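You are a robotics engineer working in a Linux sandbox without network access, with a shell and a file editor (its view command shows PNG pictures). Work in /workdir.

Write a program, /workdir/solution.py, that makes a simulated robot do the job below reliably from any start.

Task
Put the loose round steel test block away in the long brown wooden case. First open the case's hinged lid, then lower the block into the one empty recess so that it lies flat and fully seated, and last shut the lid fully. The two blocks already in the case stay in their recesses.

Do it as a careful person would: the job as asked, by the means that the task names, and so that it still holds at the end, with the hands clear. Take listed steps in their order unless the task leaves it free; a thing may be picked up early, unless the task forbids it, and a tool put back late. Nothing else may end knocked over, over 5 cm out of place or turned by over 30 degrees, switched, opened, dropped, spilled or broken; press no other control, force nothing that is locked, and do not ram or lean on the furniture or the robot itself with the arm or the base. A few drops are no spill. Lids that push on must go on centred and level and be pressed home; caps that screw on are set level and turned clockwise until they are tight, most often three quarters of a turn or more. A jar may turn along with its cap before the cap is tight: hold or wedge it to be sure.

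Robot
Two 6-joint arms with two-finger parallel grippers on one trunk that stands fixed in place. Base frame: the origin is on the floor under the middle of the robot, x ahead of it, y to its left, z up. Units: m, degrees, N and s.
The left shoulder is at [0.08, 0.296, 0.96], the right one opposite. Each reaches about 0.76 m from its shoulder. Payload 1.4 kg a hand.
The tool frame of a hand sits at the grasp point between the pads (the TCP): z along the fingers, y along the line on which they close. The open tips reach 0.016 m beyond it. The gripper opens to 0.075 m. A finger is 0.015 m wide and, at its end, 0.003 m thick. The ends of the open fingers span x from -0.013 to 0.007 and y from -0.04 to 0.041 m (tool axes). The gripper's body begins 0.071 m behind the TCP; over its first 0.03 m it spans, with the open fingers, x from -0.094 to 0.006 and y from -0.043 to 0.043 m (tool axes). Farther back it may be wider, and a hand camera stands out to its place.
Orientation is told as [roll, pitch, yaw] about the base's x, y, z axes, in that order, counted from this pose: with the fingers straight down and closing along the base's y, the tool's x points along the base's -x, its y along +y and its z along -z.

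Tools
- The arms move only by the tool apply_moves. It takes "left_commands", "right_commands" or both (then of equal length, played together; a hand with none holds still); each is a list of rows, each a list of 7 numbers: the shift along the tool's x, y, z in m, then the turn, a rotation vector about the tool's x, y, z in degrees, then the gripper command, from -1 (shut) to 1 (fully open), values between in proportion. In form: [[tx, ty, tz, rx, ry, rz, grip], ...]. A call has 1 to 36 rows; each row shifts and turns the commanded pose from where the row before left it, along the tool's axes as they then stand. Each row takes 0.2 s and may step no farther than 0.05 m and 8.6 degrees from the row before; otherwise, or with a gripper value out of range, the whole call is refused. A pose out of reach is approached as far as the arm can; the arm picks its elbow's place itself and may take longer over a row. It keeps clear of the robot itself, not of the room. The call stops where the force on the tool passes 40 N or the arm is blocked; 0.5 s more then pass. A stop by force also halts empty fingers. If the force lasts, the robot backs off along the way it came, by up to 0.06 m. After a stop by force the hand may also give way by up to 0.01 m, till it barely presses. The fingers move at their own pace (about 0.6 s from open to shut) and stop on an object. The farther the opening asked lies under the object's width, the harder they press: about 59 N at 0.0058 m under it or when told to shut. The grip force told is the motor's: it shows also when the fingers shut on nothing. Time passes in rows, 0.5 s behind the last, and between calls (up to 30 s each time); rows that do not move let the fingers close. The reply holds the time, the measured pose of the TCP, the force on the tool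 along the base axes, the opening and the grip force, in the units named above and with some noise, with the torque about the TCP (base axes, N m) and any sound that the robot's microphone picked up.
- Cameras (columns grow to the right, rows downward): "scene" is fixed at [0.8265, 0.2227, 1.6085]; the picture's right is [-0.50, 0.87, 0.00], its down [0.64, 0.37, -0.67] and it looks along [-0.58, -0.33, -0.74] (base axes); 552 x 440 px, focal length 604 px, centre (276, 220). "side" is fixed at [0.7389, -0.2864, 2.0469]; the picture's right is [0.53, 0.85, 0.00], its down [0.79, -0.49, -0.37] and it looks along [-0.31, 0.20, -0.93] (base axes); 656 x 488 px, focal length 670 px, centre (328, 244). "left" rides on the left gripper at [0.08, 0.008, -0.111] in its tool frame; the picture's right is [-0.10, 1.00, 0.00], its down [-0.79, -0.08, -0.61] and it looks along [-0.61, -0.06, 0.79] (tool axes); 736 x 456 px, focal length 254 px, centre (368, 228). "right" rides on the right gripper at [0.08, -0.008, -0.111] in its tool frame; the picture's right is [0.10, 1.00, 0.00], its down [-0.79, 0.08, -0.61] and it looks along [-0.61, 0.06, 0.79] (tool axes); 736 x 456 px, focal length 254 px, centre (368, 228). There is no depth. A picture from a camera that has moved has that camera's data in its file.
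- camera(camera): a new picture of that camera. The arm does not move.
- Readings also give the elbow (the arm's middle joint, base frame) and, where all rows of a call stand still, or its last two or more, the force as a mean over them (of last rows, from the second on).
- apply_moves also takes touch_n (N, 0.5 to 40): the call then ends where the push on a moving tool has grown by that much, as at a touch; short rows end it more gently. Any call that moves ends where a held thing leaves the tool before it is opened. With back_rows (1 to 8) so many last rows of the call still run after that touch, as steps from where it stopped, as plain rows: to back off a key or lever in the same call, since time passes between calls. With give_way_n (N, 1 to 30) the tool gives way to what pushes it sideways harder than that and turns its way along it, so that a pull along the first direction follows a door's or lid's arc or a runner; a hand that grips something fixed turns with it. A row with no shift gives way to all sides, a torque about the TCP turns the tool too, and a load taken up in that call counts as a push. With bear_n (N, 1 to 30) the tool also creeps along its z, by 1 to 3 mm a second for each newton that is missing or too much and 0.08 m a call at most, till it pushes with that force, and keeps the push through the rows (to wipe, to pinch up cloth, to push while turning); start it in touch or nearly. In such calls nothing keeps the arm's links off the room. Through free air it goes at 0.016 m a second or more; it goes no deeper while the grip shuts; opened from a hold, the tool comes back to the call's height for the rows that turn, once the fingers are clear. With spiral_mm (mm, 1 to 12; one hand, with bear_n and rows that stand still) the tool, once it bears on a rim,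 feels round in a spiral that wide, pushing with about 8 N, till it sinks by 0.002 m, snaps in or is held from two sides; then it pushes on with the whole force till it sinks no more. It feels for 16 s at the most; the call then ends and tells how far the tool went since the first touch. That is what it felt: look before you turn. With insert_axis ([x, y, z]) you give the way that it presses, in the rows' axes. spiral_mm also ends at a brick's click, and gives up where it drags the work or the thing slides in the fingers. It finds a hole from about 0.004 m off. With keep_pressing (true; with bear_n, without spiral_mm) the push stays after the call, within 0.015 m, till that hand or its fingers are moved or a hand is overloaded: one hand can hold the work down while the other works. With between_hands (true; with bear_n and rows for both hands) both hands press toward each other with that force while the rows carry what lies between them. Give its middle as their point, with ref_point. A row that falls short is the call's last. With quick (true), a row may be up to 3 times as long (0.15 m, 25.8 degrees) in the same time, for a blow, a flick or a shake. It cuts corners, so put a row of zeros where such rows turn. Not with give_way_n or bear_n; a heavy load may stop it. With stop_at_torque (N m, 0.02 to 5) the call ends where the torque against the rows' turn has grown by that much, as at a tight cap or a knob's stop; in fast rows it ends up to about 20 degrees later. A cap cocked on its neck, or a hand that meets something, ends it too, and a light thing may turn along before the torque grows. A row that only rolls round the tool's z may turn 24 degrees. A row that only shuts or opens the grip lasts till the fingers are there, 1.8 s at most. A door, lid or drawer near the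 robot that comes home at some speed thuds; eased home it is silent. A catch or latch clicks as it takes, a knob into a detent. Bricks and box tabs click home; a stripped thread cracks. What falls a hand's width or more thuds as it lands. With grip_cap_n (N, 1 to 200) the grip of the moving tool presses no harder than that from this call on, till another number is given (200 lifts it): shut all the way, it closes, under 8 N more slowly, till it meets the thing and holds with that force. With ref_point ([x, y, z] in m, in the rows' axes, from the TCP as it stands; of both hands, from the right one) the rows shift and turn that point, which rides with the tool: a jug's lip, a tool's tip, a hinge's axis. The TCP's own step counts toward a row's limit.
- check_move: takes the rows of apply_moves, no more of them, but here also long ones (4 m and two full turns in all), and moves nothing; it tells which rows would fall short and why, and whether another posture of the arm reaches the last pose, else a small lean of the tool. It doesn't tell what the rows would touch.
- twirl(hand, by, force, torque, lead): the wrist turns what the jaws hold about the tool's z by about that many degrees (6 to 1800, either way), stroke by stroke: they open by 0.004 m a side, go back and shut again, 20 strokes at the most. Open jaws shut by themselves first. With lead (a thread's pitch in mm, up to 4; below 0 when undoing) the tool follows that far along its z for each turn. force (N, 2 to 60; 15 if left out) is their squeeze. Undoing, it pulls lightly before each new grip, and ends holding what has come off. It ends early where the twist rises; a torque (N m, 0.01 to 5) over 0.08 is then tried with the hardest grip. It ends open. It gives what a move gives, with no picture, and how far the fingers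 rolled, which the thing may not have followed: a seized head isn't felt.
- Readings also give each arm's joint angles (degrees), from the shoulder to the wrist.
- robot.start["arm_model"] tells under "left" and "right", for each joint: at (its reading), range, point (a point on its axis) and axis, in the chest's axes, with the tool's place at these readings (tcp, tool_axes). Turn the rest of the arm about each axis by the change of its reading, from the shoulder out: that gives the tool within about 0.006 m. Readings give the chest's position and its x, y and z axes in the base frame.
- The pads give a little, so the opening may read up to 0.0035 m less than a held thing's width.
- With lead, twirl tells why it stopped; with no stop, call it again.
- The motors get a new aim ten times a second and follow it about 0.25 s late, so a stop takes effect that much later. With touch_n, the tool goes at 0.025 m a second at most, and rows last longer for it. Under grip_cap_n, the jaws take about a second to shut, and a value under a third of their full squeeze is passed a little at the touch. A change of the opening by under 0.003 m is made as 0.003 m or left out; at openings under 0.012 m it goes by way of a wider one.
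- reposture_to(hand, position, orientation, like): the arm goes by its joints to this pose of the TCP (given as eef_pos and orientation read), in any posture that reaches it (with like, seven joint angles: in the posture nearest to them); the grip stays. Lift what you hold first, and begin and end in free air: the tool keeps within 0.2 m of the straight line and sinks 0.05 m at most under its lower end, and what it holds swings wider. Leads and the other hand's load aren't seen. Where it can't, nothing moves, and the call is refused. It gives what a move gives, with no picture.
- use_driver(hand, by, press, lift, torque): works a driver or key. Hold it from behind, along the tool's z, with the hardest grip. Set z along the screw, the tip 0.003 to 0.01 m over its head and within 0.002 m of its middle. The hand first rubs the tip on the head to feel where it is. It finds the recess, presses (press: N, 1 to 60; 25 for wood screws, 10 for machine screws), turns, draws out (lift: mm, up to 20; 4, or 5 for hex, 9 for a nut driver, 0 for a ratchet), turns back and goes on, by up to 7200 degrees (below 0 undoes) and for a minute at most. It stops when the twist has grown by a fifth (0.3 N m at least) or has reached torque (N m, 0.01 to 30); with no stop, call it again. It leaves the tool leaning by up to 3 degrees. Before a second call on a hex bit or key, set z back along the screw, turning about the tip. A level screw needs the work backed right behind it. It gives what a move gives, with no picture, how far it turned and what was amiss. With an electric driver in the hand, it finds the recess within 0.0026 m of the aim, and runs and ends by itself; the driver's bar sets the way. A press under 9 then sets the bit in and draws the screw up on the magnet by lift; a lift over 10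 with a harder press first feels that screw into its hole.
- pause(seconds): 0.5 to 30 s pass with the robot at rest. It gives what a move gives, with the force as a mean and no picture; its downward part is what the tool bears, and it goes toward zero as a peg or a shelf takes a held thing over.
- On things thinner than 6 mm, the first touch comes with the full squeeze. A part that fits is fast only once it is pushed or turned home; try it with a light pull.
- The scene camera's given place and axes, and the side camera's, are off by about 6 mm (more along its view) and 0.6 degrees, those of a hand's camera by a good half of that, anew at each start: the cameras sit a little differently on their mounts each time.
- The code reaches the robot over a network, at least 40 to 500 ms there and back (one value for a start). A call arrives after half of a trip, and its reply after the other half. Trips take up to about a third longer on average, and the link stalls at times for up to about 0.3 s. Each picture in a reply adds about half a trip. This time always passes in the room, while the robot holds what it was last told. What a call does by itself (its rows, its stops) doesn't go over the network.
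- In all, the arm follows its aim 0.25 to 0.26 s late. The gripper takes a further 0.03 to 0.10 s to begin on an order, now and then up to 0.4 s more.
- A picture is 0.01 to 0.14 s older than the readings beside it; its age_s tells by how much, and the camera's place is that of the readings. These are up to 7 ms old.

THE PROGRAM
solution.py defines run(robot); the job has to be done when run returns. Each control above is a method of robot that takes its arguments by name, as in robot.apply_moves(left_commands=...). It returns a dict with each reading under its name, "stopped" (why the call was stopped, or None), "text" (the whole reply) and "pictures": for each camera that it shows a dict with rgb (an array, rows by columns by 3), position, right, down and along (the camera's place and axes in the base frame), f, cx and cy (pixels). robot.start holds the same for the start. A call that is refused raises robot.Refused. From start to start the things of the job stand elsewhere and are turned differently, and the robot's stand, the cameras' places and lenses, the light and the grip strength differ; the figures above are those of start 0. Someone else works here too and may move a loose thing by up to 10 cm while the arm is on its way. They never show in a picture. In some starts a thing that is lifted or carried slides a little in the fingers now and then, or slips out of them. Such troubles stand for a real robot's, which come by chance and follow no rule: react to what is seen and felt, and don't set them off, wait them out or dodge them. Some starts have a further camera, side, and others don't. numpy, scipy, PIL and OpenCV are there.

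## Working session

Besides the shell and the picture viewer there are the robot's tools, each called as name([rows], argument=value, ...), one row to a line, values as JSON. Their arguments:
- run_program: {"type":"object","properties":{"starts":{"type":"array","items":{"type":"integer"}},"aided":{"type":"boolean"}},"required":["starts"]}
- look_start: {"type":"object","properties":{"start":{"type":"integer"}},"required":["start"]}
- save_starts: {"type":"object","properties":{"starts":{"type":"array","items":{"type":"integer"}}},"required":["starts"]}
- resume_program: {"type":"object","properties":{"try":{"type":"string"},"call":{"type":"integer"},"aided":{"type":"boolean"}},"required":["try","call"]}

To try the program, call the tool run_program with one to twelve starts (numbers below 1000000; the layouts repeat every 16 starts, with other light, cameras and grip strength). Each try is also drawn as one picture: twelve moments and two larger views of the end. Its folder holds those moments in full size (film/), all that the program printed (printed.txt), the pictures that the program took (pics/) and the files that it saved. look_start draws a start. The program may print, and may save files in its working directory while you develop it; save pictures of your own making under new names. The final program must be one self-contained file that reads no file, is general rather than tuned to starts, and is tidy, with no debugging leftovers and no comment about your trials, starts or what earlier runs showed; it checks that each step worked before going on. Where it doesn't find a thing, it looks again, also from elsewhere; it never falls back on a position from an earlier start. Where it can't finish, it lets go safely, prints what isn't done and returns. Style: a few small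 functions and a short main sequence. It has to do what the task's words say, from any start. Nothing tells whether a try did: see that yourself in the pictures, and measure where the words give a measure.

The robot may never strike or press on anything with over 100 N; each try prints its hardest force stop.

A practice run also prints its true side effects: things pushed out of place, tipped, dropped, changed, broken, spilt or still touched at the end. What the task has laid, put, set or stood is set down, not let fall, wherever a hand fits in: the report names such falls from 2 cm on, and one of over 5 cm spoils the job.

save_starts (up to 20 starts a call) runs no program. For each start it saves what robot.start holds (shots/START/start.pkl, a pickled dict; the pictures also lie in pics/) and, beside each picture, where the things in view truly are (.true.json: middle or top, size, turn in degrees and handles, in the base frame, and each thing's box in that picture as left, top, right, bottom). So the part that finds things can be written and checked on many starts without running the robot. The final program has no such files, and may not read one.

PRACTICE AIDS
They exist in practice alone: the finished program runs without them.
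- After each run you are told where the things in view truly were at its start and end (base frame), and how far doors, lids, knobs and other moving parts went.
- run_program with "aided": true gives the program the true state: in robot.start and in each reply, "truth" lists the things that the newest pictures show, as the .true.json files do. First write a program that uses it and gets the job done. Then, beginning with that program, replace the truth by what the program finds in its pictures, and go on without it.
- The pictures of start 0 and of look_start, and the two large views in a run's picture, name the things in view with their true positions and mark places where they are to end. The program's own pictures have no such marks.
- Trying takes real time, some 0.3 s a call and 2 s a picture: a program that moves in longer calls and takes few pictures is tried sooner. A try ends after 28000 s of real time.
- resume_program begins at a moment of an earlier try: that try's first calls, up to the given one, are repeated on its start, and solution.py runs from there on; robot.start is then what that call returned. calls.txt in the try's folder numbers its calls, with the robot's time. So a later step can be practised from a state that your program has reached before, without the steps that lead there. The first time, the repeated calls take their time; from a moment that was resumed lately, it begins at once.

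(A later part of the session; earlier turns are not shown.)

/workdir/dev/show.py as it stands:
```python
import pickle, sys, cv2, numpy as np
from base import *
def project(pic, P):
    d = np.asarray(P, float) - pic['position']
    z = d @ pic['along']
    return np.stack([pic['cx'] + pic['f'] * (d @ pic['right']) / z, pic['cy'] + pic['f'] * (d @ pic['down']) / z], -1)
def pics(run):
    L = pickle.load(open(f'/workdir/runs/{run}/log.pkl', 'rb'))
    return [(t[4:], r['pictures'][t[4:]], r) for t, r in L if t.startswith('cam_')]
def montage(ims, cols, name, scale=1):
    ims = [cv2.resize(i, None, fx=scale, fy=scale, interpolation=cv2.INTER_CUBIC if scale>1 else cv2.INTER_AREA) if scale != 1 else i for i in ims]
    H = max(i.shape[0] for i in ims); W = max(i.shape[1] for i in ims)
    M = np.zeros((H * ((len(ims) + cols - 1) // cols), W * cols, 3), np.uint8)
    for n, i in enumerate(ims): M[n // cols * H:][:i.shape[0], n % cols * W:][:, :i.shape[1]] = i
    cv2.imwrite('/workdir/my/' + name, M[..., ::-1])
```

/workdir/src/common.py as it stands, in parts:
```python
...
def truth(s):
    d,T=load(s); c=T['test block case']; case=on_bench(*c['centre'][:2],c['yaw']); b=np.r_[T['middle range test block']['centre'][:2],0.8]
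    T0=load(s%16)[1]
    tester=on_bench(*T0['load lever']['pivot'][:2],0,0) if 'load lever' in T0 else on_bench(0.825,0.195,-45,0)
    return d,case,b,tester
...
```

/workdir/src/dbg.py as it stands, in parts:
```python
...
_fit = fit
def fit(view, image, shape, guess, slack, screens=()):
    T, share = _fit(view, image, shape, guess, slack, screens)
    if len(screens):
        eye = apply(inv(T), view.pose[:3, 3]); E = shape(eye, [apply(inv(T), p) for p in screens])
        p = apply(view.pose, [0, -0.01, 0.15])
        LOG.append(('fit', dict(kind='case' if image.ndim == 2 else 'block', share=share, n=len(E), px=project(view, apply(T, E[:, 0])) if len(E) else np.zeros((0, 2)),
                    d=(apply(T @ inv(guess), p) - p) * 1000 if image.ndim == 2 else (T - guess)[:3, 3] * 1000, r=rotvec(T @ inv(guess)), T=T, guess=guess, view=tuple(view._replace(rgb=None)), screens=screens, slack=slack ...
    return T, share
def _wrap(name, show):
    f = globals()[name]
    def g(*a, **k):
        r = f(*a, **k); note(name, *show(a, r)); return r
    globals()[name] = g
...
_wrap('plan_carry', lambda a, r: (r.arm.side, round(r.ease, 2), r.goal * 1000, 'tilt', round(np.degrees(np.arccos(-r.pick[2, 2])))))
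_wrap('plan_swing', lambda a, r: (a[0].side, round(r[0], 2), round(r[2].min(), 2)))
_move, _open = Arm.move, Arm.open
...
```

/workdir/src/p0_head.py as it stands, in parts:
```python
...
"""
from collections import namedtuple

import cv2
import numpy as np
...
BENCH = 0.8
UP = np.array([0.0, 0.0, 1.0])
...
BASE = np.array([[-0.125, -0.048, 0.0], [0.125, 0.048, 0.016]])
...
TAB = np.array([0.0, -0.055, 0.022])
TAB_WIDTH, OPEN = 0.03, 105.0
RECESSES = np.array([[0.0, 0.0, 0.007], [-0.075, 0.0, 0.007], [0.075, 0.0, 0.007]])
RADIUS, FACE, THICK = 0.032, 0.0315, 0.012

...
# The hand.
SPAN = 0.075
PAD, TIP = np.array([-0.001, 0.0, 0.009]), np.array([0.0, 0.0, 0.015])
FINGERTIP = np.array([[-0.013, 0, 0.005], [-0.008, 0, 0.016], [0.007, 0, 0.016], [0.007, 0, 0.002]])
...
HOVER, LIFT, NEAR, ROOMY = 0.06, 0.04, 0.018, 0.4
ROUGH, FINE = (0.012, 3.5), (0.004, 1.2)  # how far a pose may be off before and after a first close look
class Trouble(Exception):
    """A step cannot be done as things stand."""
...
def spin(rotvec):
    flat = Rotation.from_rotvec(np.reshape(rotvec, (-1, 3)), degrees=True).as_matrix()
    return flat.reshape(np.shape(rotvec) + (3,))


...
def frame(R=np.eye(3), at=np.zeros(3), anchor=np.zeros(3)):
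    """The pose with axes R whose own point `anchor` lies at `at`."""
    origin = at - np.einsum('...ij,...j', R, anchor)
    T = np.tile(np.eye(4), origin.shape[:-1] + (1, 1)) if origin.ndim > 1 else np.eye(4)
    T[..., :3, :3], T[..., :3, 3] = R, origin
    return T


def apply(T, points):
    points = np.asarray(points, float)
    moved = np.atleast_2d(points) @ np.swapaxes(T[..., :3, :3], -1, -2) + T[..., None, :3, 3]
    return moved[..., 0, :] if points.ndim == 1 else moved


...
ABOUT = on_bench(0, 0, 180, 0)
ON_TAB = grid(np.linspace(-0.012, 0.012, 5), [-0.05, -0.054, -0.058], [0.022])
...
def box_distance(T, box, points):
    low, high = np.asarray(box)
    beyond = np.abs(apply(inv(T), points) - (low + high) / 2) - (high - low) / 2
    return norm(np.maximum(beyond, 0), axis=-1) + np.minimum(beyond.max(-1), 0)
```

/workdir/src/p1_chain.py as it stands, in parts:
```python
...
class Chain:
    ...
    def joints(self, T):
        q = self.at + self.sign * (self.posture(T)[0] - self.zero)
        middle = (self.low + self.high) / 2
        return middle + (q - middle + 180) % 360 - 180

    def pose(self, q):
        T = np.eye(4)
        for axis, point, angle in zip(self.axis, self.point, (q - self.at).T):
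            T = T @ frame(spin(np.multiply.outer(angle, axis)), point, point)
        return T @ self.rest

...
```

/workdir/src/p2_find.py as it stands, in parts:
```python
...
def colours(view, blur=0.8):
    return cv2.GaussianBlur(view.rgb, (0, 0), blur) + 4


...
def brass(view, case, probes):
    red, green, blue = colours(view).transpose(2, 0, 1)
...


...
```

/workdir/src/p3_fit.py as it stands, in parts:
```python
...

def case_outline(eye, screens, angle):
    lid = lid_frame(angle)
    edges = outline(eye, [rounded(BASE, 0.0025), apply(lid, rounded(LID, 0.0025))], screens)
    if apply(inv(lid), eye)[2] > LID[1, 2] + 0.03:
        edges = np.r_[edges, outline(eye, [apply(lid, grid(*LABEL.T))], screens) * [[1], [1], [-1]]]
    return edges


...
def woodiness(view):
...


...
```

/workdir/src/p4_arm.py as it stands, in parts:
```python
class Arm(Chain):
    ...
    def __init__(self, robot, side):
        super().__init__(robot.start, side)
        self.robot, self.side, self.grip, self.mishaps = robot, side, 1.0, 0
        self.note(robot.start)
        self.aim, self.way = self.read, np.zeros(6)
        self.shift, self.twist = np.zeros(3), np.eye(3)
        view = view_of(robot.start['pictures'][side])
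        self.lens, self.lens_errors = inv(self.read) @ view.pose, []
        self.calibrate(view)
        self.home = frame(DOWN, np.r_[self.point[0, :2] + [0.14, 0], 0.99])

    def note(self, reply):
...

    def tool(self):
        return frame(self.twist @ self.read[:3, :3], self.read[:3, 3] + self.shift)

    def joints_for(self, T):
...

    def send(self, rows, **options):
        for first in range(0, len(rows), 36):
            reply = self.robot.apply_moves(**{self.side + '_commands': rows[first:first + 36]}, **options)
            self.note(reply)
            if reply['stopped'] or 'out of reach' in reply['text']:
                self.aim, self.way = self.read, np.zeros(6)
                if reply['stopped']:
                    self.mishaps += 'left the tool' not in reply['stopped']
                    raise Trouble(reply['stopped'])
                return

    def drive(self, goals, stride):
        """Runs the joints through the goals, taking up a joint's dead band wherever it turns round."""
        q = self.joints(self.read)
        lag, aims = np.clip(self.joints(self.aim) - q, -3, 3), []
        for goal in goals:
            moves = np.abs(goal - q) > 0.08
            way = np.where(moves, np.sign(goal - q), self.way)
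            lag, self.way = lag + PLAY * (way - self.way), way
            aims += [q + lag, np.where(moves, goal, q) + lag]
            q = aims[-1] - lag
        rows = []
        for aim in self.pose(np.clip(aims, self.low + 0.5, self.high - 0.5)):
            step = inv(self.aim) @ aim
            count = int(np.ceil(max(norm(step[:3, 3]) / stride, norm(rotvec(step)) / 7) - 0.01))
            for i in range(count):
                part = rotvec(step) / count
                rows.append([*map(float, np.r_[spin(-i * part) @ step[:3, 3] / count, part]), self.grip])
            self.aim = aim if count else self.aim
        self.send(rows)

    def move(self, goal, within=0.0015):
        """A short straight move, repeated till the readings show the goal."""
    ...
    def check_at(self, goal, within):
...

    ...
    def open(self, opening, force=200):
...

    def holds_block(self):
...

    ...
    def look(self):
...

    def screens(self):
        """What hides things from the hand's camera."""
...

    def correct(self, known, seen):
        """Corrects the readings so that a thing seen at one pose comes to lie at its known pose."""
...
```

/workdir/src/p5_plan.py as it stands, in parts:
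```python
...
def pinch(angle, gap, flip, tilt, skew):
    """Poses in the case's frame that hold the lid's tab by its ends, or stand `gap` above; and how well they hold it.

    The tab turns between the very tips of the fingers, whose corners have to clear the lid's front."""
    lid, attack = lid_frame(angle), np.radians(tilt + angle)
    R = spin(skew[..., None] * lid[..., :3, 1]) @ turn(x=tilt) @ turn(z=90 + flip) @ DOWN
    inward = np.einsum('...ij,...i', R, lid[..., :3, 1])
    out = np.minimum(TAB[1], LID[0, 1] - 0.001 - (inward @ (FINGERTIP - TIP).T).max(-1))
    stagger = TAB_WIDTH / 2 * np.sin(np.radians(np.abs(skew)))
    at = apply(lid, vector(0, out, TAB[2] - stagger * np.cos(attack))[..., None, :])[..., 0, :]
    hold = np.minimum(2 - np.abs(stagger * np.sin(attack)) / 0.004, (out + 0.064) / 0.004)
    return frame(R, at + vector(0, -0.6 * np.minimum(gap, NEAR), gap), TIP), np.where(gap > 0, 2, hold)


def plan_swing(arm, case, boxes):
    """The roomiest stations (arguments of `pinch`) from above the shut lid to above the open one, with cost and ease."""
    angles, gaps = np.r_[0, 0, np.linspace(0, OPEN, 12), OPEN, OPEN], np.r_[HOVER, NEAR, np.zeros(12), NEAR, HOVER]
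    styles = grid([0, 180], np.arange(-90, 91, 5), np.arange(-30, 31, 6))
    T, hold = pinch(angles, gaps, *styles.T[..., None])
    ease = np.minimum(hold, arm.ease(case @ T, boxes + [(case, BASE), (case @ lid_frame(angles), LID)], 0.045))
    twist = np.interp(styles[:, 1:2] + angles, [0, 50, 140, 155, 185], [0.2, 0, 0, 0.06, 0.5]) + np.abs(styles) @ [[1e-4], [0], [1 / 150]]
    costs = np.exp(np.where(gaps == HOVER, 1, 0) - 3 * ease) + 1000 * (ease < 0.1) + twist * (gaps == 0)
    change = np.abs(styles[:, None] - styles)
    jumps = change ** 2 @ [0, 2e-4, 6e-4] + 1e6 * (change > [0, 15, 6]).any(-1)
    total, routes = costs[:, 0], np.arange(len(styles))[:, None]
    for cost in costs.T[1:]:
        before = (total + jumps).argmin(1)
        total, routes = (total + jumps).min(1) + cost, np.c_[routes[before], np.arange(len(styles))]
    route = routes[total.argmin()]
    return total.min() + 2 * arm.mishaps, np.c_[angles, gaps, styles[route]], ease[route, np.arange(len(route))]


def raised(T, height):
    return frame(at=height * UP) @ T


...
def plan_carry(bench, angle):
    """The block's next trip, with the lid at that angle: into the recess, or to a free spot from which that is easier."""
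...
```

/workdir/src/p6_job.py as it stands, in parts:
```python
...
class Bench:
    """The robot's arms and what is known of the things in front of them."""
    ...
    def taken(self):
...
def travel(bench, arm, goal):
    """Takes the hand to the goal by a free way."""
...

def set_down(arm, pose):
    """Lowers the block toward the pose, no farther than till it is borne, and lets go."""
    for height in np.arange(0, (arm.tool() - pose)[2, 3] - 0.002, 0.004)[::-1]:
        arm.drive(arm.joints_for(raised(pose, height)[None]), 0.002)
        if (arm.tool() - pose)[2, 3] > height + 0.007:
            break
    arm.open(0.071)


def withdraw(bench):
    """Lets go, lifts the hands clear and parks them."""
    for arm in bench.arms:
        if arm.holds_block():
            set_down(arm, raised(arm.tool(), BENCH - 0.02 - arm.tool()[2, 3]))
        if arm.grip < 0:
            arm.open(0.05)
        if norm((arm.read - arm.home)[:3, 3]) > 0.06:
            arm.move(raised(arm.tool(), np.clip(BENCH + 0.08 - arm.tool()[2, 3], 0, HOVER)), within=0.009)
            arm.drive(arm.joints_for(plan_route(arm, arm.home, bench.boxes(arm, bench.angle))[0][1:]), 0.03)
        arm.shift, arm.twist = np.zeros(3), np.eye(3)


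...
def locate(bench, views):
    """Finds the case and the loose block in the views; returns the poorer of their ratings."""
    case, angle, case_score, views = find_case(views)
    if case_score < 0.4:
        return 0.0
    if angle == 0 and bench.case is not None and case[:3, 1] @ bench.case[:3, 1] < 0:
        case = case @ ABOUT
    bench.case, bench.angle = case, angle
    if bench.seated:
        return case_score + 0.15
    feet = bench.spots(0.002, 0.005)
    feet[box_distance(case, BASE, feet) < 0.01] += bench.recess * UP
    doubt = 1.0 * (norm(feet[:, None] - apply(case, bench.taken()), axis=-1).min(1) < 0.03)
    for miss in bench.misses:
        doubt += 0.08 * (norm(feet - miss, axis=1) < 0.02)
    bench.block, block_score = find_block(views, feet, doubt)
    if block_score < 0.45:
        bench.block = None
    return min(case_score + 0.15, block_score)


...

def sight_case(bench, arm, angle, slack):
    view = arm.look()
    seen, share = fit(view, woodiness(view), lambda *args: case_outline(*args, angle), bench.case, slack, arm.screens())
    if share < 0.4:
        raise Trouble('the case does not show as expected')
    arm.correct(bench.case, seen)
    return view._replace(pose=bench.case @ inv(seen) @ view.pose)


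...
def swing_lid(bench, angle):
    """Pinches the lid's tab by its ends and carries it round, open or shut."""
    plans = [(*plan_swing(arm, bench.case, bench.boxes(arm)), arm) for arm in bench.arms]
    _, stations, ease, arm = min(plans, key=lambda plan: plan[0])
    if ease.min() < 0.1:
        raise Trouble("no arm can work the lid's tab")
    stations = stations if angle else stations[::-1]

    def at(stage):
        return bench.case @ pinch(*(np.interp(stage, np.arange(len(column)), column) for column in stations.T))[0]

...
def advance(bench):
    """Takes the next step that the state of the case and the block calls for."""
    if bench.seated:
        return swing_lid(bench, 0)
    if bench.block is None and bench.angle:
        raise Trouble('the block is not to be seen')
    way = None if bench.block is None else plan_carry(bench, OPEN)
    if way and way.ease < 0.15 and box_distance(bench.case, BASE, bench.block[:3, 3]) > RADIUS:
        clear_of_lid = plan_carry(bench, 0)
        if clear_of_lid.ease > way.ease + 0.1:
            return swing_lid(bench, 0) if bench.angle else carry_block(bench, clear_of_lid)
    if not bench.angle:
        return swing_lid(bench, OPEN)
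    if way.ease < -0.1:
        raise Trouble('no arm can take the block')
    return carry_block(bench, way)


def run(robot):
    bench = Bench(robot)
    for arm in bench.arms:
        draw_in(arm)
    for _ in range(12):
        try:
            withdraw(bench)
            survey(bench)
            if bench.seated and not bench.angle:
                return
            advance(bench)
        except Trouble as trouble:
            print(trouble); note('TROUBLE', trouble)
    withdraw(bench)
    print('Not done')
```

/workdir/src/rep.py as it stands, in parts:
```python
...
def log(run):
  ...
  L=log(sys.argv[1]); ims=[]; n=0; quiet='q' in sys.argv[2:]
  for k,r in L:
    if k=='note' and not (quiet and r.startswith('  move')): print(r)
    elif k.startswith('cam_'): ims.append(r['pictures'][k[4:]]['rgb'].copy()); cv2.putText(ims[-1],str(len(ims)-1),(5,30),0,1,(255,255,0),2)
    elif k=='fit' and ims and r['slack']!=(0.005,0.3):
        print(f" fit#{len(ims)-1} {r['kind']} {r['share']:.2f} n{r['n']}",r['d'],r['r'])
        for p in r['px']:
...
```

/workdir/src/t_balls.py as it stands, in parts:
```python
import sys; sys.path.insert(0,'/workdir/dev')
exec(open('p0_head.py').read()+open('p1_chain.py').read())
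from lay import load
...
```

```bash
cd /workdir/src; mkdir -p ../bak; cp p*.py dbg.py ../bak/; python3 - <<'E'
p=open('p4_arm.py').read()
p=p.replace('''        self.note(robot.start)
        self.aim, self.way = self.read, np.zeros(6)
        self.shift, self.twist = np.zeros(3), np.eye(3)
''','''        self.note(robot.start)
        self.way = np.zeros(6)
        self.forget()
''')
p=p.replace('''    def tool(self):''','''    def forget(self):
        self.aim, self.shift, self.twist = self.read, np.zeros(3), np.eye(3)

    def tool(self):''')
p=p.replace('''            if reply['stopped'] or 'out of reach' in reply['text']:
                self.aim, self.way = self.read, np.zeros(6)
                if reply['stopped']:
                    self.mishaps += 'left the tool' not in reply['stopped']
                    raise Trouble(reply['stopped'])
                return
''','''            if reply['stopped']:
                self.aim = self.read
                self.mishaps += 'left the tool' not in reply['stopped']
                raise Trouble(reply['stopped'])
            if 'out of reach' in reply['text']:
                self.aim = self.read if np.any(rows[0][:6]) else frame(self.read[:3, :3], self.aim[:3, 3])
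                return
''')
p=p.replace("np.clip(self.joints(self.aim) - q, -3, 3)","np.clip(self.joints(self.aim) - q, -5, 5)")
open('p4_arm.py','w').write(p)

p=open('p5_plan.py').read()
p=p.replace('''def plan_swing(arm, case, boxes):
    """The roomiest stations (arguments of `pinch`) from above the shut lid to above the open one, with cost and ease."""
    angles, gaps = np.r_[0, 0, np.linspace(0, OPEN, 12), OPEN, OPEN], np.r_[HOVER, NEAR, np.zeros(12), NEAR, HOVER]
''','''def plan_swing(bench, arm, end):
    """The roomiest stations (arguments of `pinch`) for swinging the lid to that angle, with their cost and ease."""
    case, boxes = bench.case, bench.boxes(arm)
    angles, gaps = np.pad(np.linspace(bench.angle, end, 12), 2, 'edge'), np.r_[HOVER, NEAR, np.zeros(12), NEAR, HOVER]
''')
p=p.replace("ease[route, np.arange(len(route))]","ease[route, np.arange(len(route))].min()")
open('p5_plan.py','w').write(p)

p=open('p6_job.py').read()
a=p.index('def set_down'); b=p.index('def withdraw')
p=p[:a]+'''def set_down(arm):
    """Lowers the block till it sinks no more, and lets go."""
    start, heights = arm.tool(), [np.inf] * 4 + [0.0]
    while heights[-5] - heights[-1] > 0.004:
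        arm.drive(arm.joints_for(raised(start, heights[-1] - 0.005)[None]), 0.003)
        heights.append((arm.tool() - start)[2, 3])
    arm.open(RELEASE)


'''+p[b:]
p=p.replace("set_down(arm, raised(arm.tool(), BENCH - 0.02 - arm.tool()[2, 3]))","set_down(arm)")
p=p.replace("        arm.shift, arm.twist = np.zeros(3), np.eye(3)\n","        arm.forget()\n")
p=p.replace("    bench.case, bench.angle = case, angle\n","""    bench.case = case
    if bench.angle is None or abs(bench.angle - angle) > OPEN / 2:
        bench.angle = angle
""")
a=p.index('def sight_case'); b=p.index('def run(')
p=p[:a]+'''def sight_case(bench, arm, slack, angles=()):
    """Corrects the arm by the case's outline in its camera. Given some angles, it picks the lid's from them."""
    view, fits = arm.look(), []
    for angle in angles or [bench.angle]:
        seen, share = fit(view, woodiness(view), partial(case_outline, angle), bench.case, slack, arm.screens())
        fits.append((share + 0.06 * (angle in (0, OPEN)), angle, seen))
    share, angle, seen = max(fits, key=lambda item: item[0])
    if share < 0.55:
        raise Trouble('the case does not show as expected')
    bench.angle = angle
    arm.correct(bench.case, seen)
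    return view._replace(pose=bench.case @ inv(seen) @ view.pose)


def sight_block(view, arm, guess, slack, least):
    seen, share = fit(view, np.log(colours(view)) / 0.1, block_outline, guess, slack, arm.screens())
    if share < least:
        raise Trouble('the block does not show as expected')
    return seen


def inspect(bench, arm):
    """Measures where the block lies in the case, and whether it is seated."""
    view, recess = sight_case(bench, arm, ROUGH), apply(bench.case, bench.recess)
    eye = view.pose[:3, 3] - THICK * UP
    foot = apply(sight_block(view, arm, bench.block, (0.006, 2), 0.5), THICK * UP) - THICK * UP
    if foot[2] < bench.block[2, 3] + 0.004:
        foot = eye + (foot - eye) * (bench.block[2, 3] - eye[2]) / (foot - eye)[2]
    bench.block, bench.seated = frame(at=foot), norm(foot - recess) < min(0.004 + 0.001 * bench.tries, 0.008)
    note('seated', bench.seated, (foot - recess) @ bench.case[:3, :3] * 1000); neighbours(bench, arm, view)


def swing_lid(bench, end):
    """Pinches the lid's tab by its ends, carries it round to that angle and looks where the lid has come to rest."""
    _, stations, ease, arm = min(((*plan_swing(bench, arm, end), arm) for arm in bench.arms), key=lambda plan: plan[0])
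    if ease < -0.2:
        raise Trouble("no arm can work the lid's tab")
    arm.open(0.05)
    travel(bench, arm, bench.case @ pinch(*stations[0])[0])
    for station, slack in zip(stations[[1, 2, 2]], (ROUGH, FINE, FINE)):
        view = sight_case(bench, arm, slack)
        arm.move(bench.case @ pinch(*station)[0], within=0.001)
    arm.open(0, force=14)
    if abs(arm.width - TAB_WIDTH) > 0.005:
        if not bench.angle and brass(view, bench.case, ON_TAB) < brass(view, bench.case, ON_TAB + [0.04, 0, 0]) + 0.03:
            bench.case = bench.case @ ABOUT
        raise Trouble("the fingers missed the lid's tab")
    try:
        arm.drive(arm.joints_for(bench.case @ arc(stations[2:-2])), 0.012)
    finally:
        arm.open(0.045)
        sight_case(bench, arm, FINE, RESTS); note('lid', bench.angle)
    for station in stations[-2:]:
        arm.move(bench.case @ pinch(*station)[0], within=0.01)
    if bench.angle and not end:
        bench.seated = False


def pick_up(bench, arm, grasp):
    """Closes in on the block by sight, grips it by its rim and lifts it; a block that is seated is left as it is."""
    arm.open(SPAN)
    travel(bench, arm, raised(grasp, HOVER))
    guess = bench.block
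    bench.misses.append(guess[:3, 3])
    if box_distance(bench.case, BASE, guess[:3, 3]) < RADIUS:
        inspect(bench, arm)
        if bench.seated:
            return
        grasp = bench.block @ inv(guess) @ grasp
        arm.move(raised(grasp, 0.025))
        sight_case(bench, arm, FINE)
    else:
        arm.correct(guess, sight_block(arm.look(), arm, guess, ROUGH, max(0.9 - 0.1 * len(bench.misses), 0.6)))
        arm.move(raised(grasp, 0.025))
        arm.correct(guess, sight_block(arm.look(), arm, guess, FINE, 0.6))
    arm.move(grasp)
    arm.check_at(grasp, 0.005)
    arm.open(0)
    if not arm.holds_block():
        raise Trouble('the fingers missed the block')
    bench.misses.clear()
    arm.move(raised(grasp, LIFT), within=0.01)


def carry_block(bench, way):
    """Carries the block as planned; one that is put into the recess is checked there."""
    arm, to_recess = way.arm, box_distance(bench.case, BASE, way.goal) < 0
    pick_up(bench, arm, way.pick)
    if bench.seated:
        return
    try:
        travel(bench, arm, raised(way.place, LIFT))
        for height, slack in ((0.018, ROUGH), (0.002, FINE)) if to_recess else ():
            sight_case(bench, arm, slack)
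            arm.move(raised(way.place, height), within=0.001)
    except Trouble:
        if arm.holds_block():
            travel(bench, arm, raised(way.pick, LIFT))
        raise
    if to_recess:
        arm.open(RELEASE)
    else:
        set_down(arm)
    arm.move(raised(way.place, HOVER), within=0.02)
    if to_recess:
        bench.block, bench.tries = frame(at=way.goal), bench.tries + 1
        inspect(bench, arm)


def advance(bench):
    """Takes the next step that the state of the case and the block calls for."""
    if bench.seated:
        return swing_lid(bench, 0)
    if 0 < bench.angle < OPEN:
        return swing_lid(bench, OPEN)
    if bench.block is None and bench.angle:
        raise Trouble('the block is not to be seen')
    way = None if bench.block is None else plan_carry(bench, OPEN)
    if way and way.ease < 0.15 and box_distance(bench.case, BASE, bench.block[:3, 3]) > RADIUS:
        clear_of_lid = plan_carry(bench, 0)
        if clear_of_lid.ease > way.ease + 0.1:
            return swing_lid(bench, 0) if bench.angle else carry_block(bench, clear_of_lid)
    if not bench.angle:
        return swing_lid(bench, OPEN)
    if way.ease < -0.1:
        raise Trouble('no arm can take the block')
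    return carry_block(bench, way)


'''+p[b:]
open('p6_job.py','w').write(p)

p=open('p5_plan.py').read()
p=p.replace('''def raised(T, height):''','''def arc(stations):
    """Poses that carry the tab through the stations: to just short of the open lid's stop, or slowly right home."""
    angles = stations[:, 0]
    if angles[-1]:
        steps = np.r_[angles[0] + 4:90:4.5, 90:100]
    else:
        steps = np.r_[angles[0] - 4:14:-4.5, min(angles[0], 14):4:-1, 4:-4:-0.4]
    return pinch(steps, *(np.interp(steps, np.sort(angles), column[np.argsort(angles)]) for column in stations.T[1:]))[0]


def raised(T, height):''')
p=p.replace("spin(skew[..., None] * lid[..., :3, 1])","spin(np.expand_dims(skew, -1) * lid[..., :3, 1])")
open('p5_plan.py','w').write(p)
p=open('p3_fit.py').read()
p=p.replace("def case_outline(eye, screens, angle):","def case_outline(angle, eye, screens):")
open('p3_fit.py','w').write(p)
p=open('p0_head.py').read()
p=p.replace("from collections import namedtuple\n","from collections import namedtuple\nfrom functools import partial\n")
p=p.replace("TAB_WIDTH, OPEN = 0.03, 105.0\n","TAB_WIDTH, OPEN = 0.03, 105.0\nRESTS = (0.0, 7.0, 74.0, 78.0, 82.0, 86.0, 90.0, OPEN)  # shut, propped on a block, held by friction, at the stop\n")
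p=p.replace("SPAN = 0.075\n","SPAN, RELEASE = 0.075, 0.072\n")
open('p0_head.py','w').write(p)
p=open('dbg.py').read()
p=p.replace("_wrap('plan_swing', lambda a, r: (a[0].side, round(r[0], 2), round(r[2].min(), 2)))","""_wrap('plan_swing', lambda a, r: (a[1].side, round(r[0], 2), round(r[2], 2)))
def neighbours(bench, arm, view):
    out = []
    for rec in bench.taken():
        g = frame(at=apply(bench.case, rec)); T, s = _fit(view, np.log(colours(view)) / 0.1, block_outline, g, (0.005, 1), arm.screens())
        eye = view.pose[:3, 3] - THICK * UP; foot = apply(T, THICK * UP) - THICK * UP
        foot = eye + (foot - eye) * (g[2, 3] - eye[2]) / (foot - eye)[2]
        out.append(f'{norm(foot - g[:3, 3]) * 1000:.0f}' + '?' * int(s < 0.65))
    note('nb', *out)""")
p=p.replace("share=share, n=len(E),","share=share, n=len(E), ang=getattr(shape, 'args', [None])[0],")
open('dbg.py','w').write(p)
E
cat > brief.py <<'E'
import sys,re,glob; from rep import *
for run in sorted(glob.glob(f'/workdir/runs/{sys.argv[1]}_start*'),key=lambda p:int(p.split('start')[1])):
    out=[]; n=-1; best={}; L=log(run.split('/')[-1]); carry=None
    for k,r in L:
        if k.startswith('cam_'): n+=1
        if k=='fit': best[n,r['kind']]=max(best.get((n,r['kind']),0),r['share'])
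    n=-1
    for k,r in L:
        if k.startswith('cam_'): n+=1
        if k=='fit' and r['share']==best[n,r['kind']] and r['share']<(0.62 if r['kind']=='case' else 0.75): out.append(f"#{n}{r['kind'][0]}{r['share']:.2f}")
        if k!='note': continue
        if r.startswith('seated'): out.append(f'#{n} '+re.sub(r'\s+',' ',r[7:]).replace(' 0. ]',']'))
        elif r.startswith('nb'): out[-1]+=' '+r
        elif r.startswith('lid') and r[4:] not in ('0.0','105.0'): out.append(r)
        elif r.startswith('TROUBLE'): out.append(f'#{n} T:'+('LEFT' if 'left the tool' in r else r[8:34]))
        elif r.startswith('plan_carry'):
            w=r.split(); c=f'{w[1][0]}{w[2]}t{w[-1]}'+(' relay' if '800.' in r.split(']')[0][-6:] else '')
            if (c!=carry and (float(w[2])<0.7 or 'relay' in c)) or carry is None: out.append(c)
            carry=c
        elif r.startswith('plan_swing') and 'S' in sys.argv: out.append(r[11:])
        elif r.startswith('find_block') and float(r.split()[-1])<0.72: out.append('blk'+r.split()[-1])
        elif '!!' in r: out+= [f'#{n}{w}' for w in ('stretched','leant','force') if w in r]+['~']*('thud' in r)
    s=int(run.split('start')[1]); print(f'{s}({s%16}):',' | '.join(out))
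E
python3 - <<'E'
p=open('/workdir/src/rep.py').read()
p=p.replace("""  for k,r in L:
    if k=='note'""","""  best={}; m=-1
  for k,r in L:
    m+=k.startswith('cam_')
    if k=='fit': best[m,r['kind']]=max(best.get((m,r['kind']),0),r['share'])
  for k,r in L:
    if k=='note'""").replace("elif k=='fit' and ims and r['slack']!=(0.005,0.3):","elif k=='fit' and ims and r['share']==best[len(ims)-1,r['kind']]:").replace("""n{r['n']}",""","""n{r['n']} a{r.get('ang')}",""")
open('/workdir/src/rep.py','w').write(p)
E
sh build.sh; python3 - <<'E'
exec(open('/workdir/src/common.py').read())
class R: pass
d,case,b,tester=truth(10); r=R(); r.start=d; W=Bench(r); W.case,W.tester=case,tester
for a,e in ((0,105),(86,105),(105,0),(7,0),(7,105)):
    W.angle=a; c,st,ease=plan_swing(W,W.arms[0],e); A=arc(st[2:-2]); print(a,e,round(c,1),round(ease,2),A.shape,st[:,3].astype(int),pinch(*st[0])[0].shape)
E
```

```text
0 105 2.9 0.56 (30, 4, 4) [ 15  15  20  15  15  15  10   0 -10 -20 -30 -40 -50 -55 -60 -70] (4, 4)
86 105 2.2 0.98 (10, 4, 4) [70 65 55 50 50 50 45 45 45 40 40 35 35 35 40 45] (4, 4)
105 0 2.9 0.56 (50, 4, 4) [-70 -60 -55 -50 -40 -30 -20 -10   0  10  15  15  15  20  15  15] (4, 4)
7 0 3.0 0.98 (23, 4, 4) [ 5 10 15 20 20 20 20 20 20 20 20 20 20 20 15 15] (4, 4)
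7 105 2.9 0.56 (28, 4, 4) [  5  10  15  15  15  10   5   0 -10 -20 -30 -40 -50 -55 -60 -70] (4, 4)
```

run_program(starts=[10,26,21,6,18,15,29])

```text
start 10: the program ran to its end; ended at 188 s after 86 calls; force stops 0; side effects: none; picture: runs/021_start10/film.png
truly, at the start (base frame, m): block case lid middle [0.553, -0.11, 0.828], turned to -0.0 degrees (shut 0.0, open 105.0); middle range test block middle [0.454, 0.065, 0.806], turned -63.0 degrees; block case top [0.553, -0.11, 0.807], turned 25.0 degrees; handwheel middle [0.475, 0.35, 1.009], turned to -0.0 degrees (shut -1350.0, open 1560.0); anvil middle [0.478, 0.35, 1.129], slid to -0.0 (shut -0.03, open 0.035); load lever middle [0.516, 0.211, 0.942], turned to -0.0 degrees (shut 0.0, open 60.0); test block case middle [0.553, -0.11, 0.808], turned 25.0 degrees
truly, at the end (base frame, m): block case lid middle [0.557, -0.107, 0.828], turned to -0.0 degrees (shut 0.0, open 105.0); middle range test block middle [0.555, -0.108, 0.813], turned 18.0 degrees; block case top [0.557, -0.107, 0.807], turned 23.0 degrees; handwheel middle [0.475, 0.35, 1.009], turned to -0.0 degrees (shut -1350.0, open 1560.0); anvil middle [0.478, 0.35, 1.129], slid to -0.0 (shut -0.03, open 0.035); load lever middle [0.516, 0.211, 0.942], turned to -0.0 degrees (shut 0.0, open 60.0); low range test block middle [0.488, -0.138, 0.813], turned 24.0 degrees; test block case middle [0.557, -0.107, 0.808], turned 23.0 degrees
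truly, parts that move: block case lid turns from 0 (shut) to 105 (open) degrees: -0 at the start, -0 to 105 on the way, -0 at the end; handwheel turns from -1350 (shut) to 1560 (open) degrees: -0 at the start, -0 to -0 on the way, -0 at the end; anvil slides from -30 (shut) to 35 (open) mm: -0 at the start, -0 to -0 on the way, -0 at the end; load lever turns from 0 (shut) to 60 (open) degrees: -0 at the start, -0 to -0 on the way, -0 at the end
stopped in row 8 (right hand): the held thing left the tool; the commanded pose is now the measured one
t 187.5

start 26: the program ran to its end; ended at 383 s after 156 calls; force stops 0; side effects: none; picture: runs/021_start26/film.png
truly, at the start (base frame, m): block case lid middle [0.553, -0.11, 0.828], turned to -0.0 degrees (shut 0.0, open 105.0); middle range test block middle [0.454, 0.065, 0.806], turned -63.0 degrees; block case top [0.553, -0.11, 0.807], turned 25.0 degrees; load lever middle [0.516, 0.211, 0.942], turned to -0.0 degrees (shut 0.0, open 60.0); handwheel middle [0.475, 0.35, 1.009], turned to -0.0 degrees (shut -1350.0, open 1560.0); anvil middle [0.478, 0.35, 1.129], slid to -0.0 (shut -0.03, open 0.035); test block case middle [0.553, -0.11, 0.808], turned 25.0 degrees
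truly, at the end (base frame, m): block case lid middle [0.556, -0.107, 0.828], turned to -0.0 degrees (shut 0.0, open 105.0); block case top [0.556, -0.107, 0.807], turned 26.0 degrees; handwheel middle [0.475, 0.35, 1.009], turned to -0.0 degrees (shut -1350.0, open 1560.0); anvil middle [0.478, 0.35, 1.129], slid to -0.0 (shut -0.03, open 0.035); load lever middle [0.516, 0.211, 0.942], turned to -0.0 degrees (shut 0.0, open 60.0); test block case middle [0.556, -0.107, 0.808], turned 26.0 degrees
truly, parts that move: block case lid turns from 0 (shut) to 105 (open) degrees: -0 at the start, -0 to 105 on the way, -0 at the end; load lever turns from 0 (shut) to 60 (open) degrees: -0 at the start, -0 to -0 on the way, -0 at the end; handwheel turns from -1350 (shut) to 1560 (open) degrees: -0 at the start, -0 to -0 on the way, -0 at the end; anvil slides from -30 (shut) to 35 (open) mm: -0 at the start, -0 to -0 on the way, -0 at the end
the fingers missed the lid's tab
stopped in row 31 (right hand): the held thing left the tool; the commanded pose is now the measured one
stopped in row 1 (right hand): the held thing left the tool; the commanded pose is now the measured one
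t 381.1

start 21: the program ran to its end; ended at 218 s after 97 calls; force stops 0; side effects: none; picture: runs/021_start21/film.png
truly, at the start (base frame, m): block case lid middle [0.631, 0.015, 0.828], turned to -0.0 degrees (shut 0.0, open 105.0); middle range test block middle [0.441, -0.043, 0.806], turned 119.0 degrees; block case top [0.631, 0.015, 0.807], turned -143.0 degrees; load lever middle [0.516, 0.211, 0.942], turned to -0.0 degrees (shut 0.0, open 60.0); handwheel middle [0.475, 0.35, 1.009], turned to -0.0 degrees (shut -1350.0, open 1560.0); anvil middle [0.478, 0.35, 1.129], slid to -0.0 (shut -0.03, open 0.035); diamond indenter middle [0.478, 0.35, 1.256], slid to -0.0 (shut 0.0, open 0.005); test block case middle [0.631, 0.015, 0.808], turned -143.0 degrees
truly, at the end (base frame, m): block case lid middle [0.631, 0.015, 0.828], turned to -0.0 degrees (shut 0.0, open 105.0); block case top [0.631, 0.015, 0.807], turned -143.0 degrees; handwheel middle [0.475, 0.35, 1.009], turned to -0.0 degrees (shut -1350.0, open 1560.0); anvil middle [0.478, 0.35, 1.129], slid to -0.0 (shut -0.03, open 0.035); load lever middle [0.516, 0.211, 0.942], turned to -0.0 degrees (shut 0.0, open 60.0); diamond indenter middle [0.478, 0.35, 1.256], slid to -0.0 (shut 0.0, open 0.005)
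truly, parts that move: block case lid turns from 0 (shut) to 105 (open) degrees: -0 at the start, -0 to 105 on the way, -0 at the end; load lever turns from 0 (shut) to 60 (open) degrees: -0 at the start, -0 to -0 on the way, -0 at the end; handwheel turns from -1350 (shut) to 1560 (open) degrees: -0 at the start, -0 to -0 on the way, -0 at the end; anvil slides from -30 (shut) to 35 (open) mm: -0 at the start, -0 to -0 on the way, -0 at the end; diamond indenter slides from 0 (shut) to 5 (open) mm: -0 at the start, -0 to -0 on the way, -0 at the end
the block does not show as expected
t 217.5

start 6: the program ran to its end; ended at 178 s after 85 calls; force stops 0; side effects: none; picture: runs/021_start6/film.png
truly, at the start (base frame, m): block case lid middle [0.602, -0.068, 0.828], turned to -0.0 degrees (shut 0.0, open 105.0); middle range test block middle [0.389, 0.005, 0.806], turned -111.0 degrees; block case top [0.602, -0.068, 0.807], turned -31.0 degrees; handwheel middle [0.475, 0.35, 1.009], turned to -0.0 degrees (shut -1350.0, open 1560.0); anvil middle [0.478, 0.35, 1.129], slid to -0.0 (shut -0.03, open 0.035); load lever middle [0.516, 0.211, 0.942], turned to -0.0 degrees (shut 0.0, open 60.0); test block case middle [0.602, -0.068, 0.808], turned -31.0 degrees; load dial middle [0.5, 0.222, 1.41], turned to 60.0 degrees (shut -60.0, open 60.0)
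truly, at the end (base frame, m): block case lid middle [0.602, -0.068, 0.828], turned to -0.0 degrees (shut 0.0, open 105.0); middle range test block middle [0.6, -0.07, 0.813], turned -85.0 degrees; block case top [0.602, -0.068, 0.807], turned -31.0 degrees; handwheel middle [0.475, 0.35, 1.009], turned to -0.0 degrees (shut -1350.0, open 1560.0); anvil middle [0.478, 0.35, 1.129], slid to -0.0 (shut -0.03, open 0.035); load lever middle [0.516, 0.211, 0.942], turned to -0.0 degrees (shut 0.0, open 60.0)
truly, parts that move: block case lid turns from 0 (shut) to 105 (open) degrees: -0 at the start, -0 to 105 on the way, -0 at the end; handwheel turns from -1350 (shut) to 1560 (open) degrees: -0 at the start, -0 to -0 on the way, -0 at the end; anvil slides from -30 (shut) to 35 (open) mm: -0 at the start, -0 to -0 on the way, -0 at the end; load lever turns from 0 (shut) to 60 (open) degrees: -0 at the start, -0 to -0 on the way, -0 at the end; load dial turns from -60 (shut) to 60 (open) degrees: 60 at the start, 60 to 60 on the way, 60 at the end; diamond indenter slides from 0 (shut) to 5 (open) mm: -0 at the start, -0 to -0 on the way, -0 at the end
the block does not show as expected
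t 177.7

start 18: the program ran to its end; ended at 202 s after 85 calls; force stops 0; side effects: none; picture: runs/021_start18/film.png
truly, at the start (base frame, m): block case lid middle [0.488, -0.13, 0.828], turned to -0.0 degrees (shut 0.0, open 105.0); middle range test block middle [0.581, 0.139, 0.806], turned 115.0 degrees; block case top [0.487, -0.131, 0.807], turned 130.0 degrees; test block case middle [0.487, -0.131, 0.808], turned 130.0 degrees; magnifying glass middle [0.531, -0.346, 0.809], turned -40.0 degrees
truly, at the end (base frame, m): block case lid middle [0.488, -0.131, 0.828], turned to -0.0 degrees (shut 0.0, open 105.0); middle range test block middle [0.486, -0.132, 0.813], turned 59.0 degrees; block case top [0.487, -0.131, 0.807], turned 130.0 degrees; high range test block middle [0.439, -0.073, 0.813], turned 130.0 degrees; test block case middle [0.487, -0.131, 0.808], turned 130.0 degrees; low range test block middle [0.535, -0.188, 0.813], turned 130.0 degrees; magnifying glass middle [0.531, -0.346, 0.809], turned -40.0 degrees
truly, parts that move: block case lid turns from 0 (shut) to 105 (open) degrees: -0 at the start, -0 to 105 on the way, -0 at the end; load lever turns from 0 (shut) to 60 (open) degrees: -0 at the start, -0 to -0 on the way, -0 at the end; handwheel turns from -1350 (shut) to 1560 (open) degrees: -0 at the start, -0 to -0 on the way, -0 at the end; anvil slides from -30 (shut) to 35 (open) mm: -0 at the start, -0 to -0 on the way, -0 at the end
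stopped in row 1 (left hand): the held thing left the tool; the commanded pose is now the measured one
t 201.3

start 15: the program ran to its end; ended at 167 s after 79 calls; force stops 0; side effects: none; picture: runs/021_start15/film.png
truly, at the start (base frame, m): block case lid middle [0.576, 0.032, 0.828], turned to -0.0 degrees (shut 0.0, open 105.0); middle range test block middle [0.373, -0.143, 0.806], turned -22.0 degrees; block case top [0.576, 0.032, 0.807], turned -37.0 degrees; load lever middle [0.466, 0.261, 0.942], turned to -0.0 degrees (shut 0.0, open 60.0); handwheel middle [0.425, 0.4, 1.009], turned to -0.0 degrees (shut -1350.0, open 1560.0); anvil middle [0.428, 0.4, 1.129], slid to -0.0 (shut -0.03, open 0.035); test block case middle [0.576, 0.032, 0.808], turned -37.0 degrees
truly, at the end (base frame, m): block case lid middle [0.576, 0.032, 0.828], turned to -0.0 degrees (shut 0.0, open 105.0); middle range test block middle [0.575, 0.03, 0.813], turned 7.0 degrees; block case top [0.576, 0.032, 0.807], turned -37.0 degrees; handwheel middle [0.425, 0.4, 1.009], turned to -0.0 degrees (shut -1350.0, open 1560.0); load lever middle [0.466, 0.261, 0.942], turned to -0.0 degrees (shut 0.0, open 60.0); anvil middle [0.428, 0.4, 1.129], slid to -0.0 (shut -0.03, open 0.035)
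truly, parts that move: block case lid turns from 0 (shut) to 105 (open) degrees: -0 at the start, -0 to 105 on the way, -0 at the end; load lever turns from 0 (shut) to 60 (open) degrees: -0 at the start, -0 to -0 on the way, -0 at the end; handwheel turns from -1350 (shut) to 1560 (open) degrees: -0 at the start, -0 to -0 on the way, -0 at the end; anvil slides from -30 (shut) to 35 (open) mm: -0 at the start, -0 to -0 on the way, -0 at the end; diamond indenter slides from 0 (shut) to 5 (open) mm: -0 at the start, -0 to -0 on the way, -0 at the end
t 167.1

start 29: the program ran to its end; ended at 321 s after 125 calls; force stops 0; side effects: none; picture: runs/021_start29/film.png
truly, at the start (base frame, m): block case lid middle [0.524, -0.083, 0.828], turned to -0.0 degrees (shut 0.0, open 105.0); middle range test block middle [0.431, 0.053, 0.806], turned 9.0 degrees; block case top [0.524, -0.082, 0.807], turned -6.0 degrees; load lever middle [0.466, 0.261, 0.942], turned to -0.0 degrees (shut 0.0, open 60.0); test block case middle [0.524, -0.082, 0.808], turned -6.0 degrees; handwheel middle [0.425, 0.4, 1.009], turned to -0.0 degrees (shut -1350.0, open 1560.0); anvil middle [0.428, 0.4, 1.129], slid to -0.0 (shut -0.03, open 0.035)
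truly, at the end (base frame, m): block case lid middle [0.532, -0.009, 0.861], turned to 105.0 degrees (shut 0.0, open 105.0); middle range test block middle [0.523, -0.084, 0.813], turned 46.0 degrees; block case top [0.524, -0.082, 0.807], turned -6.0 degrees; handwheel middle [0.425, 0.4, 1.009], turned to -0.0 degrees (shut -1350.0, open 1560.0); load lever middle [0.466, 0.261, 0.942], turned to -0.0 degrees (shut 0.0, open 60.0); low range test block middle [0.449, -0.074, 0.813], turned -6.0 degrees; test block case middle [0.524, -0.082, 0.808], turned -6.0 degrees
truly, parts that move: block case lid turns from 0 (shut) to 105 (open) degrees: -0 at the start, -0 to 105 on the way, 105 at the end; load lever turns from 0 (shut) to 60 (open) degrees: -0 at the start, -0 to -0 on the way, -0 at the end; handwheel turns from -1350 (shut) to 1560 (open) degrees: -0 at the start, -0 to -0 on the way, -0 at the end; anvil slides from -30 (shut) to 35 (open) mm: -0 at the start, -0 to -0 on the way, -0 at the end; diamond indenter slides from 0 (shut) to 5 (open) mm: -0 at the start, -0 to -0 on the way, -0 at the end
the block does not show as expected
the case does not show as expected
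the case does not show as expected
the case does not show as expected
the case does not show as expected
the case does not show as expected
the case does not show as expected
the case does not show as expected
the case does not show as expected
the case does not show as expected
Not done
t 321.4
```

```bash
cd /workdir/src; python3 brief.py 021
```

```text
6(6): r0.91t45 | #10b0.71 | #10 T:the block does not show as | #17 True [-1.4 -2.6] nb 1 1 | ~
10(10): r0.92t40 | #7 T:LEFT | blk0.68 | #15 True [-3.4 -1.1] nb 2 2
15(15): r0.91t45 | #14 True [-0.1 -2.7] nb 1 0 | ~
18(2): l0.65t45 | #11 T:LEFT | #18 True [0.8 2.] nb 2 1 | ~
21(5): l0.91t45 | #10b0.53 | #10 T:the block does not show as | #17 True [ 1.7 -2.2] nb 1 1
26(10): r0.92t40 | #6 T:the fingers missed the lid | lid 82.0 | #12 T:LEFT | #24 T:LEFT | #31 True [ 0.2 -2.8] nb 1 2 | ~
29(13): l0.53t45 relay | blk0.63 | l0.62t45 relay | #11b0.57 | #11 T:the block does not show as | #18 True [-1.1 -2.3] nb 1 1 | #21c0.22 | #21 T:the case does not show as  | #24c0.24 | #24 T:the case does not show as  | #27c0.28 | #27 T:the case does not show as  | #30c0.23 | #30 T:the case does not show as  | #33c0.30 | #33 T:the case does not show as  | #36c0.23 | #36 T:the case does not show as  | #39c0.25 | #39 T:the case does not show as  | #42c0.29 | #42 T:the case does not show as  | #45c0.26 | #45 T:the case does not show as 
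```

```bash
cd /workdir/src; python3 rep.py 021_start29 q 19 20 21 0 1 14 | grep -v 'brass' | cut -c1-130 | sed -n '1,62p'
```

```text
find_tester [491.3 288.5   0.7] 0.61
find_case [521.7 -81.7  -6.2] 0.0 0.95
find_block [431.3  54.7   0. ] 0.81
plan_carry left 0.53 [443.8  97.9 800. ] tilt 45
plan_swing right 0.22 1.45
plan_swing left 2007.61 -0.35
  grip 0.0499 0.0
plan_route right [0.9 0.9 1.6]
 fit#4 case 0.89 n301 a0.0 [ 1.8 -1.4 -5.4] [-0.3  4.6 -1.3]
 fit#5 case 0.86 n255 a0.0 [ 0.2 -0.2  0.6] [-0.1 -0.1 -0.1]
 fit#6 case 0.80 n204 a0.0 [0.5 0.2 0. ] [ 0.2 -0.1  0.2]
  grip 0.0294 15.3
  grip 0.0445 0.1
 fit#7 case 0.79 n480 a0.0 [-0.9 -8.2 -8.3] [-1.1  0.   0.1]
lid 0.0
plan_route right [1.9 0.9 0.9]
find_case [528.1 -71.9  -6.7] 105.0 0.95
find_block [453.1  71.    0. ] 0.63
plan_route left [0.9 0.9 1.4]
plan_route left [1.3 0.9 0.9]
find_case [521.9 -81.7  -4.7] 105.0 0.95
find_block [419.3  52.6   0. ] 0.88
plan_carry left 0.62 [403.8  97.4 800. ] tilt 45
  grip 0.0749 0.0
plan_route left [0.9 0.4 0.4]
 fit#11 block 0.57 n96 aNone [19.3 -1.8 27.5] [ 5.9 -0.2 -0.1]
TROUBLE the block does not show as expected
plan_route left [0.5 0.5 0.9]
find_case [528.1 -71.9  -6.7] 105.0 0.95
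find_block [510.6 109.7   0. ] 0.78
plan_carry right 0.92 [528.1 -71.9 807. ] tilt 40
  grip 0.0746 0.1
plan_route right [0.9 0.7 0.7]
 fit#14 block 0.86 n96 aNone [ -5.7 -11.7  -2.6] [-0.1  1.7 -0.1]
 fit#15 block 0.84 n96 aNone [ 2.1 -2.2  0.4] [ 0.6 -0.2 -0. ]
  grip 0.0624 59.2
plan_route right [0.5 0.5 1. ]
 fit#16 case 0.79 n355 a105.0 [-0.6  1.8 -3.8] [-0.1  1.8 -1.7]
 fit#17 case 0.77 n323 a105.0 [-1.   2.5  1.2] [-0.1  0.1  0.4]
  grip 0.0723 0.1
 fit#18 case 0.88 n439 a105.0 [-0.4 -1.4 -1.2] [ 0.2  0.1 -0.3]
 fit#18 block 0.92 n96 aNone [-1.5 -2.6  0.4] [ 0.3 -0.3 -0. ]
seated True [-1.1 -2.3  0. ]
nb 1 1
plan_route right [1.1 0.9 0.9]
find_case [528.1 -71.9  -6.7] 105.0 0.83
plan_swing right 0.25 1.27
plan_swing left 2007.79 -0.35
  grip 0.0506 0.0
plan_route right [0.7 0.7 1.8]
 fit#21 case 0.22 n579 a105.0 [-6.  -4.5  3.6] [-1.9  0.3  0.9]
TROUBLE the case does not show as expected
plan_route right [1.8 0.9 0.9]
find_case [528.1 -71.9  -6.7] 105.0 0.83
plan_swing right 0.25 1.27
plan_swing left 2007.79 -0.35
  grip 0.0506 0.0
plan_route right [0.7 0.7 1.8]
 fit#24 case 0.24 n583 a105.0 [-6.4 -3.4  3.7] [-2.8  0.5  0.8]
TROUBLE the case does not show as expected
plan_route right [1.8 0.9 0.9]
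find_case [528.1 -71.9  -6.7] 105.0 0.83
```

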